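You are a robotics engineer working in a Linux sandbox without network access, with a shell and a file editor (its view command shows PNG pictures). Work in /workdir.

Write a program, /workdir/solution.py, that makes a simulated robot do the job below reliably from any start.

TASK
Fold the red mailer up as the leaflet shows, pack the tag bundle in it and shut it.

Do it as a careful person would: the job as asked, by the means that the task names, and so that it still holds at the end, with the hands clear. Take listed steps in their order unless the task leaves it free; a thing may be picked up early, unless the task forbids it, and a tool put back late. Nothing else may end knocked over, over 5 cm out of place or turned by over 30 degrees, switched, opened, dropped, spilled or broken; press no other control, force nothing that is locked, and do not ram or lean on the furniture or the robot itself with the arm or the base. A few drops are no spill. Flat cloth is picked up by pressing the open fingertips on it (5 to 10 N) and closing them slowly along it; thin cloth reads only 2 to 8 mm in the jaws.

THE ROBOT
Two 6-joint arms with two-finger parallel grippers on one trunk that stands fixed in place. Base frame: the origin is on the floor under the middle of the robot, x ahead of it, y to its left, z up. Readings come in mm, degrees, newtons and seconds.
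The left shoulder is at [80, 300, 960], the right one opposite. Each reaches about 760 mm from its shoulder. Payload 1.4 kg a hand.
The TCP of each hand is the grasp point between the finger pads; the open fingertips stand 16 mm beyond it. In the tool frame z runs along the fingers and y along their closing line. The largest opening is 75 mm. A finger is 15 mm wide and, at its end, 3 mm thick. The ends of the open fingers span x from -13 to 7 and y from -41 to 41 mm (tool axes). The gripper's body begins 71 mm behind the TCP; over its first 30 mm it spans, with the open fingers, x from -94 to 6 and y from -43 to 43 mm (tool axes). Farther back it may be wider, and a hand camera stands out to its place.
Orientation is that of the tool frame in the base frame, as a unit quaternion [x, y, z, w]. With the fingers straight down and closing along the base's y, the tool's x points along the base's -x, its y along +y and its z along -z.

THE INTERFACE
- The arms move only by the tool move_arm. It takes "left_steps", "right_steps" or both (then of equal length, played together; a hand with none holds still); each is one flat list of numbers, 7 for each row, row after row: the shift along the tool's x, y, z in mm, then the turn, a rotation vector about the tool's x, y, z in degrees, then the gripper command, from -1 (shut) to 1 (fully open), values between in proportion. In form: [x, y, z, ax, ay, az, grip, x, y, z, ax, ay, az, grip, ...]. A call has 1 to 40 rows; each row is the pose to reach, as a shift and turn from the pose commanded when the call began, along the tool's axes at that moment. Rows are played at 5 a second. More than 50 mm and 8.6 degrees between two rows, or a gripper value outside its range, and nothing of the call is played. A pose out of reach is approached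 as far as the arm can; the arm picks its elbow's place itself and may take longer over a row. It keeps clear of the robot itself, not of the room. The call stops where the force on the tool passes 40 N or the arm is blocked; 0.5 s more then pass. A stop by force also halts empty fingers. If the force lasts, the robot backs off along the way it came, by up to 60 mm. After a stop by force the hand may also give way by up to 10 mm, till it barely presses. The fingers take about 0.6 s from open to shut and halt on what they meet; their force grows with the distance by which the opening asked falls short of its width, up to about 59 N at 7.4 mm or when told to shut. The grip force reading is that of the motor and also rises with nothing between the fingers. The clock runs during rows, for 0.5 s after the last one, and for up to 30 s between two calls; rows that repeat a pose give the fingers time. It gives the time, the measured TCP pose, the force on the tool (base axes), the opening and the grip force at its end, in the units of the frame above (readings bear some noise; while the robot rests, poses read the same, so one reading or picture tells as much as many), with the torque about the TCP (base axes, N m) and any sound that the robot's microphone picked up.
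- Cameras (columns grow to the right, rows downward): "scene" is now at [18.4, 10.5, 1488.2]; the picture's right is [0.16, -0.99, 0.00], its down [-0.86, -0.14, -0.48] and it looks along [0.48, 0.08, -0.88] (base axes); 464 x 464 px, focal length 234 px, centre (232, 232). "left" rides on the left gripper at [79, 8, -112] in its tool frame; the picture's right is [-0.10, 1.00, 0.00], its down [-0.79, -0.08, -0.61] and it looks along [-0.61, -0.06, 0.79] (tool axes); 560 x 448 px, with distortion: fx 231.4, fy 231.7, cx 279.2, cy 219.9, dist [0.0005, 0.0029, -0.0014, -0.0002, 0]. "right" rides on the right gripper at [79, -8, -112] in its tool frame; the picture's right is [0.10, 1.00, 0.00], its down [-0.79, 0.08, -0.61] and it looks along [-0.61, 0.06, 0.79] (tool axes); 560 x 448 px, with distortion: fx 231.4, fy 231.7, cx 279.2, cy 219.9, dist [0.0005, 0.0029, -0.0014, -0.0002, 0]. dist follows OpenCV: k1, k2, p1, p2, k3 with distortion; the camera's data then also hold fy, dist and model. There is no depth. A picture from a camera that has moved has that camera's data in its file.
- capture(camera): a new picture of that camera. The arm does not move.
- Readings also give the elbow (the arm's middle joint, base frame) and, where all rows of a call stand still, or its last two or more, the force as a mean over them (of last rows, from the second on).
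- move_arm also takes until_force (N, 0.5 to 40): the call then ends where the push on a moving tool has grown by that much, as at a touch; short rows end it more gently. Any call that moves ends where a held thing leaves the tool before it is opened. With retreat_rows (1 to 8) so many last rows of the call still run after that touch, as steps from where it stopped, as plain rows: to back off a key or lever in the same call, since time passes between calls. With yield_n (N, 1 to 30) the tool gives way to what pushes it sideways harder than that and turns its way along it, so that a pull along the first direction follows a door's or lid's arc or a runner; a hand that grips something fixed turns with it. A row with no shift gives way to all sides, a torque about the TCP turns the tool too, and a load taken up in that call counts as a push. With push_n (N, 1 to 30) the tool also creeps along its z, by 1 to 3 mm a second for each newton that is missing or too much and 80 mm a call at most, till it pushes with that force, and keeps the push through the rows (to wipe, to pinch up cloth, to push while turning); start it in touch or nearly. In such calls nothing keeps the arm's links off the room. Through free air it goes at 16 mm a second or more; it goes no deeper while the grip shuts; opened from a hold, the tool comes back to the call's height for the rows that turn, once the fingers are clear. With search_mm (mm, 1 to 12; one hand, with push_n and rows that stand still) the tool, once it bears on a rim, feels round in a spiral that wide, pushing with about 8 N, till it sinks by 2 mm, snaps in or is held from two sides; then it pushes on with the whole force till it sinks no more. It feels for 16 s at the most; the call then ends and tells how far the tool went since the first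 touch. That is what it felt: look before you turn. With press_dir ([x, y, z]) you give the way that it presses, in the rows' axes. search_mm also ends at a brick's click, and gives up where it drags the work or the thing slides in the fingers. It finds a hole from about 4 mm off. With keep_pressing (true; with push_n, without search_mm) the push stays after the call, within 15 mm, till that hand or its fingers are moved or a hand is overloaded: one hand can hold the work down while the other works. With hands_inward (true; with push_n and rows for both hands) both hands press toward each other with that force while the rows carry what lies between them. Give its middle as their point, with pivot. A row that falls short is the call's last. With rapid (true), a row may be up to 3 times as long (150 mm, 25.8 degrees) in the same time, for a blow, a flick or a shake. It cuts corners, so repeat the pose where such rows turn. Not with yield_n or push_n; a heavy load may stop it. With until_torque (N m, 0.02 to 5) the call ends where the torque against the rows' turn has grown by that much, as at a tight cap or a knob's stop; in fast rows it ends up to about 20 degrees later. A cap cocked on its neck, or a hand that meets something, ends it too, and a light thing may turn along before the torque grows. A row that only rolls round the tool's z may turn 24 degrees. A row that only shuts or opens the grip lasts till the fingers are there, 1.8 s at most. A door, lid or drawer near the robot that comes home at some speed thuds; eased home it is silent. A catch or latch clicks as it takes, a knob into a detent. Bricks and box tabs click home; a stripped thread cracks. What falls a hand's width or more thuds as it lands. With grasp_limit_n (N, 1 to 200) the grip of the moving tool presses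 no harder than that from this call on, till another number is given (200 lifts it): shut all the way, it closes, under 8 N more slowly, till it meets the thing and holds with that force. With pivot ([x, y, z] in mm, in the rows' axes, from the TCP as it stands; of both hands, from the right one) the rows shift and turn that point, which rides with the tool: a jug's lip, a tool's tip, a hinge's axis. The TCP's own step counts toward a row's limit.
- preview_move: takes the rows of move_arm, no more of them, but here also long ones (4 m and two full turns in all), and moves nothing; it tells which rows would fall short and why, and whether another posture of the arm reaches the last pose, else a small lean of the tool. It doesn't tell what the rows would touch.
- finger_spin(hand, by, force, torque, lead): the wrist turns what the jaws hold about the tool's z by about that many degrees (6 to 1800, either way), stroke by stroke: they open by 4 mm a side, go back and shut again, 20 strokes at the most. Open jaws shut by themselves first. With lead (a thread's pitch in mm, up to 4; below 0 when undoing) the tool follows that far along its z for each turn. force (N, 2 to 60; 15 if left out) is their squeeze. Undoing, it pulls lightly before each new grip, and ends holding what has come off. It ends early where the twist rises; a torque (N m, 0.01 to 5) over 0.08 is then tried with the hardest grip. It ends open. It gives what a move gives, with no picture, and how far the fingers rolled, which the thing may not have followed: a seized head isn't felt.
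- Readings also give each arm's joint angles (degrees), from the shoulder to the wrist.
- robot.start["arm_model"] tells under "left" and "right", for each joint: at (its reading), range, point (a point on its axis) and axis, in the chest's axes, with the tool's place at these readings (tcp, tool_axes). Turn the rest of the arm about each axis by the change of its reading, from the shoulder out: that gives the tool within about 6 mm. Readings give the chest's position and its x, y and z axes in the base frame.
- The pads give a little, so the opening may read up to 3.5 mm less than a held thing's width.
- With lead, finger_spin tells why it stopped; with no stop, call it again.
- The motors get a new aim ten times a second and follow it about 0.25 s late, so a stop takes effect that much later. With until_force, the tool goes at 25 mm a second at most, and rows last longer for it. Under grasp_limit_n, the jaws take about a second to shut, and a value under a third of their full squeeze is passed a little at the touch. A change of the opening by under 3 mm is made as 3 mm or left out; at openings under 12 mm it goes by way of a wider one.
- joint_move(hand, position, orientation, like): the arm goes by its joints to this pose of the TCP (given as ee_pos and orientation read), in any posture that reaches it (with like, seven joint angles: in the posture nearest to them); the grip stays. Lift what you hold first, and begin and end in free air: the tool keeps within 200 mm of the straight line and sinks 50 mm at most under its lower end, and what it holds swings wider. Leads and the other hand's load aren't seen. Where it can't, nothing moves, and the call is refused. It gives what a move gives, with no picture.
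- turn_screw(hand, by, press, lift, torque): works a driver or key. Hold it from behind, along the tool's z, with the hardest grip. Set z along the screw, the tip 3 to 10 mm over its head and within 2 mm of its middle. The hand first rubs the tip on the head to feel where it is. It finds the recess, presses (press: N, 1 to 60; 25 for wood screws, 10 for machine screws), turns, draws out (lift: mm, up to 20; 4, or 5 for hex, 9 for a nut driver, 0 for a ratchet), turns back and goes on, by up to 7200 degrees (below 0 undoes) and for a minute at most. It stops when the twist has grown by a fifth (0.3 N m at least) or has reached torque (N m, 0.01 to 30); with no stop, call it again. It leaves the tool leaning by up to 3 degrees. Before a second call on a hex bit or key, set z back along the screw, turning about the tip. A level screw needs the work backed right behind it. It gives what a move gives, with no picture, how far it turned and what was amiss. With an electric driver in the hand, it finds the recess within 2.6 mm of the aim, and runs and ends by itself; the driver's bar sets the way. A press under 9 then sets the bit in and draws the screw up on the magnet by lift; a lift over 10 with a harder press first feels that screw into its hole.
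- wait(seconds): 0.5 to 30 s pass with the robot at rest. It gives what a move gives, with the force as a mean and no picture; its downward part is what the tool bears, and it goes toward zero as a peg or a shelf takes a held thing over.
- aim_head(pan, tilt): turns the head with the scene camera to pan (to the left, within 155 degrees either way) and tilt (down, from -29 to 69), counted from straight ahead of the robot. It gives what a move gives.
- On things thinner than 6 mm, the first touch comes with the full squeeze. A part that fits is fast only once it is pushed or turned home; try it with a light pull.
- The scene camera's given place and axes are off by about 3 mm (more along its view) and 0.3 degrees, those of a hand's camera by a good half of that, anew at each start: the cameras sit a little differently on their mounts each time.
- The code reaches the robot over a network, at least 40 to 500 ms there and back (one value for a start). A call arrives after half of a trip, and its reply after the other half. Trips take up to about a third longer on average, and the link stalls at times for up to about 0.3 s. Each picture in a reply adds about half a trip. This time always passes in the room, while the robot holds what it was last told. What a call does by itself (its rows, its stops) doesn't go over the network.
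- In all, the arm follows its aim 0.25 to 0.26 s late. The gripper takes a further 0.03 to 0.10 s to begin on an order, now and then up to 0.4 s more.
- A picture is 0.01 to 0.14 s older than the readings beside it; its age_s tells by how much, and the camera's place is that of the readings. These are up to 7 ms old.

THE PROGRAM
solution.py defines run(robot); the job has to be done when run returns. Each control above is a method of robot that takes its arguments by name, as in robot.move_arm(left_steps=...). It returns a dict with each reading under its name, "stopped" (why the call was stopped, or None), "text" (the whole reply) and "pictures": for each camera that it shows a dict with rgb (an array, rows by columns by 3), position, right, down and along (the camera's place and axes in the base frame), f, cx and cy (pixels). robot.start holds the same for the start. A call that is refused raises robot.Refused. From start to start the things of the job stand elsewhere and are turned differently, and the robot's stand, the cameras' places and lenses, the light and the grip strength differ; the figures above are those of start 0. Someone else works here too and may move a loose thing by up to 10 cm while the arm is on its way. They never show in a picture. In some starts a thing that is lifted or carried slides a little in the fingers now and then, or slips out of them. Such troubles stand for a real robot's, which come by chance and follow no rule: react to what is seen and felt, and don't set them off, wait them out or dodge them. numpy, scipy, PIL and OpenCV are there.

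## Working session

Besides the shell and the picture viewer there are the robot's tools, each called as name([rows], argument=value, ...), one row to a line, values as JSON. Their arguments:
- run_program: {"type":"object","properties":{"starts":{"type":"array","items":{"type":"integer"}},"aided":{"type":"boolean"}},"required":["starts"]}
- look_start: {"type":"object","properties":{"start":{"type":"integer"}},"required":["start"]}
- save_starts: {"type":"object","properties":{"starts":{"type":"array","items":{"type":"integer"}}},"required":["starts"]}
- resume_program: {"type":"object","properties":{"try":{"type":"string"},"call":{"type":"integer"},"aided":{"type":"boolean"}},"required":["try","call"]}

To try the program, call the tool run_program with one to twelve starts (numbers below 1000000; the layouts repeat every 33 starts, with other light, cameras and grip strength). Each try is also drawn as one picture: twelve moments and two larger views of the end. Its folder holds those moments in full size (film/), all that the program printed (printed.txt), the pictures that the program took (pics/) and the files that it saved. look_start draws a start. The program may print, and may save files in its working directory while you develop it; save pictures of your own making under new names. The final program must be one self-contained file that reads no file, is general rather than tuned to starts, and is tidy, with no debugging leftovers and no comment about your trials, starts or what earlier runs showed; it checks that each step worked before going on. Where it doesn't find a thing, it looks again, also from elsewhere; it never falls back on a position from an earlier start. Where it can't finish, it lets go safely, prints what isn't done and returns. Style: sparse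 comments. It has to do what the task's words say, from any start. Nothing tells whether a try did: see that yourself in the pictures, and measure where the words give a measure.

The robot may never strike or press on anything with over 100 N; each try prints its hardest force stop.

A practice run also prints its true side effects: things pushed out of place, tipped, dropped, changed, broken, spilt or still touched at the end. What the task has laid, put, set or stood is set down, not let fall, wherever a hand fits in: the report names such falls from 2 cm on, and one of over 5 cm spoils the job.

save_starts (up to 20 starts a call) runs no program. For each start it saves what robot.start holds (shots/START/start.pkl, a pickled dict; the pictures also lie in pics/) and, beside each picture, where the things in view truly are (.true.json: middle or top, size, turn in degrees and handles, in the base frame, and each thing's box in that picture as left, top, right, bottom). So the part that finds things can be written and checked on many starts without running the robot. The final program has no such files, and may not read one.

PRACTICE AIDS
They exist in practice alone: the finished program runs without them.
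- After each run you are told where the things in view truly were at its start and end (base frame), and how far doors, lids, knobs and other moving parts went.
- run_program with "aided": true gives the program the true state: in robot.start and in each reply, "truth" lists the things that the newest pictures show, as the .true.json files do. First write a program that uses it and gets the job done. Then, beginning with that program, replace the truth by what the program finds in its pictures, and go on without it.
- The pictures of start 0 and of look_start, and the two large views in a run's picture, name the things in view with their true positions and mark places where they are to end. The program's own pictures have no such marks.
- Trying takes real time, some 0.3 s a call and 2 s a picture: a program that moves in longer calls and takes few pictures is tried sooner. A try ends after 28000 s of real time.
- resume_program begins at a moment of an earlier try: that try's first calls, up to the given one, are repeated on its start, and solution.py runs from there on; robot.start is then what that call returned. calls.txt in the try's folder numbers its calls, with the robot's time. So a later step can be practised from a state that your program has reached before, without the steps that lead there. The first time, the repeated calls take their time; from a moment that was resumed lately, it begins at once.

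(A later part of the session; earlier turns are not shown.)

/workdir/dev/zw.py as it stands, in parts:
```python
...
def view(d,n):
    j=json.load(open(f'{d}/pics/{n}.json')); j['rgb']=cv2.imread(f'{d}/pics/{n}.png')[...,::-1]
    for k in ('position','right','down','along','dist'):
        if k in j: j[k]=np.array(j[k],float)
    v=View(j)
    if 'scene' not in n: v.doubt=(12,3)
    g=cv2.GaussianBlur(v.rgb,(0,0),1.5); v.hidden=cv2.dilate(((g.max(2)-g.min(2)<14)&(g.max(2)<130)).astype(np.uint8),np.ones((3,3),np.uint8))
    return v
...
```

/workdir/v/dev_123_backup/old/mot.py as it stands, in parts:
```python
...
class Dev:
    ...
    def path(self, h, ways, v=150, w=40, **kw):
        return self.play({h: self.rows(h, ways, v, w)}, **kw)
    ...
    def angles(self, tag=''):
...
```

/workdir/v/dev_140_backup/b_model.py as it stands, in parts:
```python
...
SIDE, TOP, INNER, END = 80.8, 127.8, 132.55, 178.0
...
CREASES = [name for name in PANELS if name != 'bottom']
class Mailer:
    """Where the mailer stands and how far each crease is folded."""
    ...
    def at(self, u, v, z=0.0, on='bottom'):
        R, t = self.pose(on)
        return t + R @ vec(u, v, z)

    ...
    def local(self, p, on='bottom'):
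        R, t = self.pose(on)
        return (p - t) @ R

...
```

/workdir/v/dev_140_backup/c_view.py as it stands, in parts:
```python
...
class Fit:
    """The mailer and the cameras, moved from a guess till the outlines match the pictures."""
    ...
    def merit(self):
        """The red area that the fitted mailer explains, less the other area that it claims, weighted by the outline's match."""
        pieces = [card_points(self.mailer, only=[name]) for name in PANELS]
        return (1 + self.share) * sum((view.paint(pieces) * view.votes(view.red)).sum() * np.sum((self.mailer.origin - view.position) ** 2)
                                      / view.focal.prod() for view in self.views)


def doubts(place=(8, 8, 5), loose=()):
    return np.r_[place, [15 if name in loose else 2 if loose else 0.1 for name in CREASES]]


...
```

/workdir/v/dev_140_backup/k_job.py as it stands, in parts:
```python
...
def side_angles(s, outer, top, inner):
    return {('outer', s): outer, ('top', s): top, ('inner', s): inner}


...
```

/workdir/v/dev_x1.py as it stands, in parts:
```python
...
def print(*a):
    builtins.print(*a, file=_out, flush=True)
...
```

View /workdir/v/a.png

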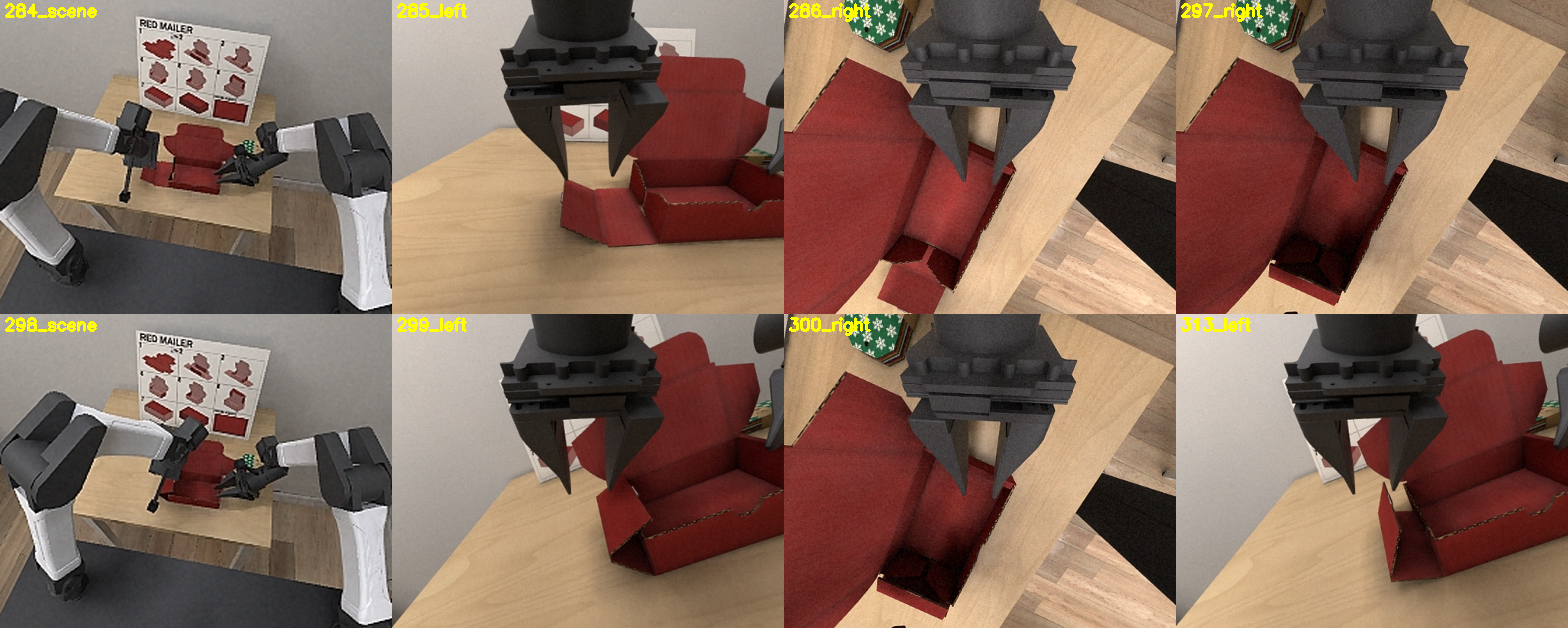

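```bash
cd /workdir && cat > dev/zw2.py <<'E'
import sys; sys.path.insert(0,'/workdir/dev')
from zw import *
d='runs/141_start3273'; s=-1
base={**{n:90 for n in CREASES},'lid':-16,'tuck':0,('wing',1):0,('wing',-1):0}; loose={'lid',*side_angles(s,0,0,0)}
for names in (('284_scene','285_left','286_right'),('298_scene','299_left','300_right'),('312_scene','313_left','314_right'),('326_scene','327_left','328_right'),('333_scene',),('338_scene','339_right')):
    vs=[view(d,n) for n in names]; res=[]
    for g in ((88,55,85),(55,50,50),(40,60,60),(18,20,65),(15,65,55),(0,17,3)):
        f=Fit(vs,Mailer((422,90,-89),{**base,**side_angles(s,*g)}),doubts((8,8,5),loose),(40,40,30,24,24,16,16,10,6,4,3,2)); res.append((f.merit(),f,g))
    res.sort(key=lambda x:-x[0]); 
    print(names[0],res[0][1].mailer.place,*[f"| {g} {m/res[0][0]:.2f} {f.share:.2f} {np.round([f.mailer.angles[k] for k in side_angles(s,0,0,0)])} tip{f.mailer.local(f.mailer.at(s*END,0,0,('inner',s)))[::2].round()}" for m,f,g in res[:3]])
E
python3 dev/zw2.py
```

```text
284_scene [418.6  83.4 -89.4] | (18, 20, 65) 1.00 0.94 [-1.  9. 21.] tip[-173.   22.] | (0, 17, 3) 1.00 0.94 [-1. 14. 15.] tip[-173.   22.] | (15, 65, 55) 0.86 0.78 [-2. 91. 89.] tip[-82.   6.]
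298_scene [419.7  85.6 -90.2] | (40, 60, 60) 1.00 0.95 [52. 47. 58.] tip[-68.  61.] | (55, 50, 50) 1.00 0.95 [51. 50. 56.] tip[-68.  61.] | (18, 20, 65) 1.00 0.95 [52. 47. 59.] tip[-68.  61.]
312_scene [419.1  83.1 -89.8] | (15, 65, 55) 1.00 0.94 [23. 83. 14.] tip[-101.   63.] | (18, 20, 65) 1.00 0.94 [23. 83. 14.] tip[-101.   63.] | (88, 55, 85) 0.97 0.92 [23. 82. 99.] tip[-81.   6.]
326_scene [418.9  83.  -89.3] | (55, 50, 50) 1.00 0.92 [11. 94. 39.] tip[-90.  42.] | (40, 60, 60) 1.00 0.92 [11. 94. 39.] tip[-90.  42.] | (15, 65, 55) 1.00 0.92 [10. 94. 39.] tip[-90.  42.]
333_scene [422.5  86.  -87.7] | (40, 60, 60) 1.00 0.99 [12. 71. 59.] tip[-92.  44.] | (55, 50, 50) 1.00 0.99 [13. 70. 59.] tip[-91.  45.] | (15, 65, 55) 1.00 0.99 [10. 74. 56.] tip[-93.  43.]
338_scene [422.7  86.3 -87.9] | (18, 20, 65) 1.00 0.93 [12. 68. 76.] tip[-86.  35.] | (40, 60, 60) 1.00 0.93 [11. 77. 65.] tip[-86.  36.] | (15, 65, 55) 1.00 0.93 [13. 78. 64.] tip[-86.  36.]
```

```bash
cd /workdir && cmp solution.py v/final_140.py && wc -l solution.py && ls dev && grep -n "def \|^[A-Z_]* = " dev/k_job.py
```

```text
2124 solution.py
a_kin.py
b_model.py
c_view.py
cals.pk
d_arm.py
dbg.py
dry.py
e_room.py
edges.pk
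edges.py
f_hands.py
fitb.py
fitc.py
g_eyes.py
h_move.py
k_job.py
layouts.pk
layouts.py
m_run.py
mc.py
mom.py
mosaic.py
off.py
old
ops.py
ortho.py
probe.py
slid.py
sub.py
t_flat.py
tables.pk
vis0.py
x1.py
x10.py
x11.py
x2.py
x3.py
x4.py
x5.py
x6.py
x7.py
x8.py
x9.py
z1.py
zb.py
zc.py
zdr.py
zeval.py
zfront.py
zlid.py
zmem.py
zpin.py
zpin2.py
zpk.py
zpl.py
zq.py
zq2.py
zq3.py
zr.py
zraw.py
zre.py
zsee.py
zside.py
zst.py
ztab.py
zw.py
zw2.py
5:LENGTH = {'front': 157, 'back': 157, 'lid': 145, 'tuck': 137, 'outer': 93, 'top': 87, 'ear': 43, 'wing': 83}
6:WORKER = {-1: 'left', 1: 'right'}
7:WALLS = 'front', 'back'
8:LID_DEPTH = 78  # from the TCP to the crease of the pinched lid
9:SLANTS = 28, 31, 34, 37  # how far a hand that folds a side wall may lean toward the robot
10:UNLOCKED = (88, 55, 85), (55, 50, 50), (18, 20, 65), (0, 17, 3)  # what the three creases of an unfinished side may look like
11:TUCKED = 122  # far enough for the tuck flap to pass inside the front wall, but it stays springy and holds the lid
14:def moment(kind, angle):
19:def pad(R, toward, width):
24:def side_angles(s, outer, top, inner):
28:def front_push(box, lean, angle, share=1.0):
42:def wall_grip(box, angle, width=SHUT):
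47:def side_grip(box, tilt, width=SHUT):
51:def way_to(start, end):
56:    def __init__(self, robot):
60:    def hold(self, hand, work, boxes, spots, force=20, gripping=False):
66:        def options():
73:        def room(aim):
85:    def skis(self, s, tilt=54, turn=0):
90:    def steady(self, s, work, spot=(78, -12), width=24):
101:    def ear_press(self, s, angles, alongs, force=0):
110:    def wall_angles(self):
113:    def raise_walls(self, s):
142:    def release(self, hand):
146:    def pry(self, hand, edge, angles, force):
148:        def pushed(angle, along, down=0, out=0):
159:    def lid_edge(self, chord):
165:    def lid_grip(self, back, bend, width=SHUT, share=0.0, place=None):
171:    def lift_lid(self):
184:    def pinch_lid(self, back, bend):
190:    def take_lid(self):
195:        def way_in(turn):
205:    def upright(self, place):
209:    def back_wall(self):
229:    def drag_by_lid(self):
253:    def front_room(self, box, lean):
256:    def overhang_place(self):
259:    def bring_to_edge(self):
272:    def front_wall(self):
278:        def push(angle, share=1.0):
300:    def drag_to_bench(self, grip):
305:    def centre_box(self):
311:        def room(grip):
329:    def ear_push(self, s, wall, angle, share=1.0, tilt=38):
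338:    def ears(self, s):
363:    def side_lean(self, s, lean, slant=None):
367:    def side_edge(self, s, angle):
372:    def side_push(self, s, outer, over, lean=0, width=SHUT, reach=23, share=1.0):
383:    def lift_side(self, s):
391:    def roll_side(self, s, held, ease):
408:    def press_walls(self, held, hand, wider, aside, force):
412:    def side_pinch(self, s, u, z, width=None, slant=None):
417:    def side_room(self, s, held, slant):
421:    def lock_side(self, s, held):
440:    def tab_shows(self, s):
447:    def hold_for_side(self, s):
459:    def side(self, s):
484:    def wing_tilt(self, s, turn):
487:    def wing_grip(self, s, angle, width=SHUT):
491:    def wing_squeeze(self, s, angle, lid=0, behind=0, reach=23):
499:    def turn_wing(self, s):
510:    def squeeze_wing(self, s, most):
523:    def wing(self, s):
536:    def tuck_grip(self, lid, tuck, width=SHUT):
540:    def tuck_squeeze(self, lid, tuck, tilt=8, behind=0, reach=28, force=0):
549:    def lid_press(self, lid, tilt, width, force):
553:    def fold_tuck(self):
558:        def wide(tilt):
573:    def lid_lift(self, angle):
578:    def push_lid_back(self, end, *guesses):
589:    def bend_tuck(self):
609:    def lid(self):
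632:    def inspect_lid(self):
```

```bash
cd /workdir && sed -n 1,145p dev/k_job.py && sed -n 355,484p dev/k_job.py
```

```text
# ---------------------------------------------------------------- folding

LENGTH = {'front': 157, 'back': 157, 'lid': 145, 'tuck': 137, 'outer': 93, 'top': 87, 'ear': 43, 'wing': 83}
WORKER = {-1: 'left', 1: 'right'}
WALLS = 'front', 'back'
LID_DEPTH = 78  # from the TCP to the crease of the pinched lid
SLANTS = 28, 31, 34, 37  # how far a hand that folds a side wall may lean toward the robot
UNLOCKED = (88, 55, 85), (55, 50, 50), (18, 20, 65), (0, 17, 3)  # what the three creases of an unfinished side may look like
TUCKED = 122  # far enough for the tuck flap to pass inside the front wall, but it stays springy and holds the lid


def moment(kind, angle):
    """What it takes to fold a crease so far, in N mm."""
    return 0.028 * LENGTH[kind] * np.clip(0.41 * angle + 8, 0, max(angle, 0))


def pad(R, toward, width):
    """The end of the pad of the finger that lies toward a side."""
    return vec(1, np.sign(R[:, 1] @ toward) * width / 2, 16)


def side_angles(s, outer, top, inner):
    return {('outer', s): outer, ('top', s): top, ('inner', s): inner}


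def front_push(box, lean, angle, share=1.0):
    """The outer pad on the front wall, at first on its overhanging edge; the tool starts with this lean."""
    width = np.interp(angle, (0, 40, 90), (75, 70, 30))
    R = frame(box.way(0.1, sin(np.interp(angle, (0, 60), (lean, 10))), -1), box.way(-1, 0))
    if angle < 80:
        depth = np.interp(angle, (30, 70), (min(1.3 * lean - 1, 14), 8))
        p = box.at(-42, -WALL - 45.5 * cos(angle), 0.8 + 45.5 * sin(angle)) + R[:, 2] * depth
        push = box.way(0, np.interp(angle, (25, 50), (max(9 - lean / 2, 4), 4)))
    else:
        p = box.but({'front': angle}).at(-42, -WALL - 38, 0, 'front')
        push = moment('front', angle) / 38 * box.way(0, sin(angle), cos(angle))
    return Aim(p, R, width, push * share, pad(R, box.way(0, -1), width))


def wall_grip(box, angle, width=SHUT):
    box = box.but({'front': angle})
    return Aim(box.at(-42, -WALL - 22, CARD / 2, 'front'), frame(box.way(0, 1, 0, 'front'), box.way(-1, 0)), width)


def side_grip(box, tilt, width=SHUT):
    return Aim(box.at(-78, -20, 28), frame(box.way(0, sin(tilt), -cos(tilt)), box.way(0, -1)), width)


def way_to(start, end):
    return places_between(start, vec(*end[:2], start[2] + wrap(end[2] - start[2])))


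class Folder(Mover):
    def __init__(self, robot):
        super().__init__(robot)
        self.lid_depth, self.slant = LID_DEPTH, SLANTS[0]

    def hold(self, hand, work, boxes, spots, force=20, gripping=False):
        """Pins the card down on one of these spots, clear of the other hand's work and of the card in all these states."""
        card = np.vstack([raised_points(box) for box in boxes])
        work = work[::max(len(work) // 7, 1)] + work[-1:]
        out = outward(hand, self.box.origin)[0]

        def options():
            for tilt in (30, 20, 42):
                for azimuth in (0, 25, 50, -25, 75):
                    for roll in (0, 45, -45, 90, -90):
                        R = frame(pointing(out - SIGN[hand] * azimuth, tilt), -pointing(out, 90)) @ spin([0, 0, roll])
                        yield from (Aim(self.box.at(u, v, CARD), R, tip=lowest_tip(R)) for u, v in spots)

        def room(aim):
            own = min(self.room(hand, [aim, aim.shifted(-aim.R[:, 2] * 60)], work[-1]), hand_gap(aim, card).min(initial=99) + 6)
            return own if own < 4 else min(own, self.room(OTHER[hand], work, aim, alone=False))

        aim = choose(options(), room)
        if not gripping and self.room(hand, [aim], alone=False) < min(room(aim), 15):
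            self.park(OTHER[hand])
        self.travel(hand, aim.shifted(-aim.R[:, 2] * 60))
        self.confirm()
        self.go(hand, aim.shifted(-aim.R[:, 2] * 4), speed=100)
        self.go(hand, aim.shifted(UP * 2), aim.but(push=-UP * 4), aim.but(push=-UP * force), speed=50)

    def skis(self, s, tilt=54, turn=0):
        """The orientation in which the slopes of both fingers lie level across a side of the box."""
        way = self.box.way(-s * cos(turn), sin(turn))
        return frame(way * sin(tilt) - UP * cos(tilt), way)

    def steady(self, s, work, spot=(78, -12), width=24):
        """Holds the box down by a finished side wall."""
        hand, p = WORKER[s], self.box.at(s * spot[0], spot[1], 48.6)
        aims = (Aim(p, self.skis(s, tilt, turn), width, tip=vec(-15, 0, 6)) for tilt in (44, 50, 55) for turn in (0, -10, -20, 10, -30))
        aim = choose(aims, lambda aim: min(self.room(hand, [aim], work[0]), self.room(OTHER[hand], work, aim, alone=False) - 4), 14)
        starts = aim.shifted(UP * 30), aim.shifted(UP * 5 - 28 * aim.R[:, 2])
        self.travel(hand, choose(starts, lambda start: hand_gap(start, self.things()).min(), 10, -np.inf))
        self.confirm()
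        self.go(hand, aim.shifted(UP * 3), *[aim.but(push=-UP * force) for force in (7, 7, 11, 17)], speed=50)
        self.see()

    def ear_press(self, s, angles, alongs, force=0):
        """The fingers on the top edges of a side's ears, so far along them, with the walls at these angles."""
        box = self.box.but(dict(zip(WALLS, angles)))
        front, back = (box.at(s * (EAR + along), k * (WALL + 54.3 - 0.6 * along), 0.8, (wall + ' ear', s))
                       for wall, k, along in zip(WALLS, (-1, 1), alongs))
        _, span, rise = (back - front) @ box.R
        R = spin(box.way(np.degrees(np.arctan2(rise, max(span, 50))), 0)) @ self.skis(s)
        return Aim((front + back) / 2, R, max(span - 11, SHUT), -UP * force, vec(-21, 0, 0))

    def wall_angles(self):
        return vec(*(self.box.angles[wall] for wall in WALLS))

    def raise_walls(self, s):
        """Draws the front and back walls upright by the ears of one side, and holds them so."""
        hand, press, drift = WORKER[s], partial(self.ear_press, s), 0
        for _ in range(5):
            angles = self.wall_angles()
            aside = np.interp(angles.min(), (50, 66), (-0.5, 0.3)) - drift
            options = (vec(a + aside, a - aside) for a in np.arange(26, 36, 0.5))
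            alongs = choose(options, lambda option: OPEN - press(angles, option).width, 0, -np.inf)
            self.travel(hand, press(angles, alongs).shifted(UP * 30))
            self.confirm()
            self.go(hand, press(angles, alongs).shifted(UP * 3), *[press(angles, alongs, force) for force in (7, 7, 14, 14)], speed=50)
            for goal, force in ((72, 18), (90, 18), (91, 18)):
                ends = np.maximum(angles, goal)
                self.play({hand: [press(a, alongs, force) for a in np.linspace(angles, ends, int((ends - angles).max() / 5) + 2)[1:]]})
                box, tool = self.see(dict(zip(WALLS, ends))), self.arms[hand].actual(vec(-21, 0, 0))
                angles = self.wall_angles()
                touches = (tool.p + box.way(0, k * (tool.width + 11) / 2) for k in (-1, 1))
                alongs = vec(*(s * box.local(p, (wall + ' ear', s))[0] - EAR for wall, p in zip(WALLS, touches)))
                print('    alongs', alongs, self.box.local(tool.p), tool.width)  #D
                if angles.min() > 85 or alongs.max() > 40:
                    break
            if angles.min() > 85 and alongs.max() < 33:
                return
            # the fingers have slid along the ears; the walls now rest steeper, which gives a better hold
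            drift += np.clip((alongs[0] - alongs[1]) / 12, -1.3, 1.3)
            self.let_go(hand)
            self.see({'front': 66, 'back': 64})
        raise Trouble("the front and back walls don't come upright")

    def release(self, hand):
        self.let_go(hand)
        self.park(hand, OTHER[hand])

                over = [push(a) for a in np.arange(first + 10, 162, 9)] + [push(162)] * dwell
                self.play({hand: over + [push(a, 0) for a in range(150, 60, -14)]})
                self.let_go(hand, 50)
                self.see({name: 88, wall: 55}, {})
        self.release(OTHER[hand])

    # ------------------------------------------------------------ side walls

    def side_lean(self, s, lean, slant=None):
        slant = np.interp(lean, (-20, 0), (slant or self.slant, SLANTS[0]))
        return self.box.R @ spin([0, s * lean, 0]) @ spin([slant, 0, 0]) @ frame(-UP, (0, -1, 0))

    def side_edge(self, s, angle):
        box, R = self.box, self.side_lean(s, 4)
        return (Aim(box.at(s * (131 + 47 * cos(angle)), -22, 47 * sin(angle) + 0.2), R, 40, tip=pad(R, box.way(s, 0), 40) + (6, 0, 0)),
                box.way(-s * cos(angle), 0, -sin(angle)))

    def side_push(self, s, outer, over, lean=0, width=SHUT, reach=23, share=1.0):
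        """One finger on the inner wall, which is turned by over against the outer wall."""
        box = self.box
        bent = box.but(side_angles(s, outer, over / 2, over / 2))
        p, R = bent.at(s * (INNER + reach), -6, 0, ('inner', s)), self.side_lean(s, lean)
        arms = [box.local(p) - box.local(bent.at(s * u, 0, 0.8, on)) for u, on in ((SIDE, 'bottom'), (130, ('top', s)))]
        force = np.linalg.solve([(-a[2], s * a[0]) for a in arms], [moment('outer', outer), moment('top', over / 2)])
        force *= share * min(1, 4.5 / max(np.linalg.norm(force), 1e-6))
        tip = pad(R, box.way(-s, 0), width + np.interp(outer + over, (170, 200), (5.6, 0))) + (5, 0, 0)
        return Aim(p, R, width, box.way(s * force[0], 0, force[1]), tip)

    def lift_side(self, s):
        for _ in range(6):
            if self.box.at(s * END, 0, 0, ('inner', s))[2] > TABLE + 11 or self.box.angles['outer', s] > 30:
                return
            self.go(WORKER[s], *self.pry(WORKER[s], partial(self.side_edge, s), np.arange(4, 77, 6), lambda a: 4), speed=60)
            self.see(side_angles(s, 0, 17, 3), side_angles(s, 0, 0, 0))
        raise Trouble("a side doesn't lift")

    def roll_side(self, s, held, ease):
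        hand, way, push = WORKER[s], self.box.way, partial(self.side_push, s)
        if self.box.angles['outer', s] < 75:
            under = push(0, 25, 50, share=0)
            self.travel(hand, under.shifted(way(s * 45, 0, 25)))
            self.go(hand, under.shifted(way(s * 30, 0)), under, push(10, 42, 50, share=0.5), push(35, 50, 45), push(50, 54, 35),
                    push(65, 60, 22, 25), push(80, 66, 10, 45), push(90, 75, 0, 56, 30), speed=45)
        else:
            self.travel(hand, push(90, 75, 0, 56, 30, 0).shifted(UP * 20))
        if 'front' in self.loose:
            # walls that lean in would prop the top strip
            front, back = (self.box.angles[wall] for wall in WALLS)
            over = np.clip(max(front, back) - 88, 0, 3) + ease
            self.press_walls(held, OTHER[hand], 1.6 * over, np.clip((back - front) / 2, -3, 3), 17 - 2.5 * over)
        self.go(hand, *[push(*x, 32) for x in ((88, 105, -5, 56), (88, 130, -12, 54), (90, 152, -20, 42))], speed=45)
        self.peek()  #D

    def press_walls(self, held, hand, wider, aside, force):
        self.go(hand, *[held.but(width=max(held.width + wider, SHUT), push=self.box.way(0, aside, -force))] * 3, speed=30)
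        self.peek()  #D

    def side_pinch(self, s, u, z, width=None, slant=None):
        """One finger at this place on the inner wall, the other on the outer wall's top edge."""
        R, gap = self.side_lean(s, -20, slant), (SIDE + CARD / 2 - u) * cos(20) + (48.6 - z) * sin(20)
        return Aim(self.box.at(s * u, -6, z), R, gap if width is None else width, tip=pad(R, self.box.way(-s, 0), gap) + (5, 0, 0))

    def side_room(self, s, held, slant):
        pinches = [self.side_pinch(s, u, z, slant=slant) for u, z in ((62, 19), (75, 8))]
        return self.room(WORKER[s], pinches, held.but(push=-UP * 8), alone=False)

    def lock_side(self, s, held):
        """Pinches the doubled wall and slides down it till the tab drops into its slot; whether it has."""
        hand, pinch = WORKER[s], partial(self.side_pinch, s)
        self.heard, shut = '', pinch(75.2, 22.5, SHUT)
        self.go(hand, pinch(62, 19), pinch(62, 19), speed=40)
        self.go(hand, pinch(68, 20.5, SHUT), *[shut] * 4, grasp_limit_n=30)
        self.peek()  #D
        for squeeze, down in ((5, 12), (18, 21)):
            if 'click' not in self.heard:
                self.go(hand, shut, shut, shut.shifted(-UP * down), speed=15, grasp_limit_n=squeeze)
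                self.peek()  #D
            # it only takes while the front and back walls are square
            for press in ((0, 0, 17), (-3, 0, 20), (-3, 4, 20), (-3, -4, 20), (6, 0, 9), (0, 0, 14), (-7, 0, 23)):
                if 'click' not in self.heard and 'front' in self.loose:
                    self.press_walls(held, OTHER[hand], *press)
        self.go(hand, shut.shifted(-UP * 5), *[shut.shifted(-UP * 5, width=34)] * 3, grasp_limit_n=200)
        self.go(hand, shut.shifted(UP * 35, width=34), shut.shifted(self.box.way(s * 25, 0, 60), width=34), speed=90)
        return 'click' in self.heard

    def tab_shows(self, s):
        """Whether the holding hand's camera sees a side's white tab out of its slot."""
        view = self.look(WORKER[-s])
        sweep = np.array([self.box.at(s * u, v, z) for u, z in ((72, 3), (48, 3), (28, 30), (36, 40)) for v in (-7, 7)])
        green = view.rgb[..., 1][view.paint([sweep]) > view.hidden]
        return len(green) < 100 or (green > 1.7 * np.median(green) + 30).sum() > 6

    def hold_for_side(self, s):
        """Holds the box by the opposite side, with the front and back walls upright; gives that hand's aim."""
        push, self.slant = partial(self.side_push, s), SLANTS[0]
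        if 'front' in self.loose:
            self.raise_walls(-s)
        else:
            self.steady(-s, [self.side_edge(s, 76)[0], push(90, 75, 0, 56, 30), push(90, 152, -20, 42, 32), push(90, 180, -20, 12, 25)])
        held = self.arms[WORKER[-s]].aim
        self.slant = choose(SLANTS, partial(self.side_room, s, held), 14, -np.inf)
        print('    slant', self.slant, round(self.side_room(s, held, self.slant)))  #D
        return held

    def side(self, s):
        self.centre_box()
        self.loose |= set(side_angles(s, 0, 0, 0))
        held = self.hold_for_side(s)
        done = dict.fromkeys([*side_angles(s, 0, 0, 0), ('front ear', s), ('back ear', s), *WALLS], 90)
        self.lift_side(s)
        for ease in (0, 1, -1):
            if 'front' in self.loose and self.wall_angles().min() < 84.5:
                self.park(WORKER[s])
                self.let_go(WORKER[-s])
                self.see({}, *({'front': 68, 'back': 66, **side_angles(s, *angles)} for angles in UNLOCKED))
                held = self.hold_for_side(s)
            self.roll_side(s, held, ease)
            self.box = self.box.but(done)
            if not self.lock_side(s, held):
                self.press_walls(held, WORKER[-s], 0, 0, 17)
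                tab = self.tab_shows(s)
                if self.confirm({}, *(side_angles(s, *angles) for angles in UNLOCKED)).angles['outer', s] < 84 or tab:
                    continue
            self.box, self.loose = self.box.but(done), self.loose - set(done)
            return self.release(WORKER[-s])
        raise Trouble("a side wall's tab doesn't go into its slot")

    # ------------------------------------------------------------ lid

    def wing_tilt(self, s, turn):
```

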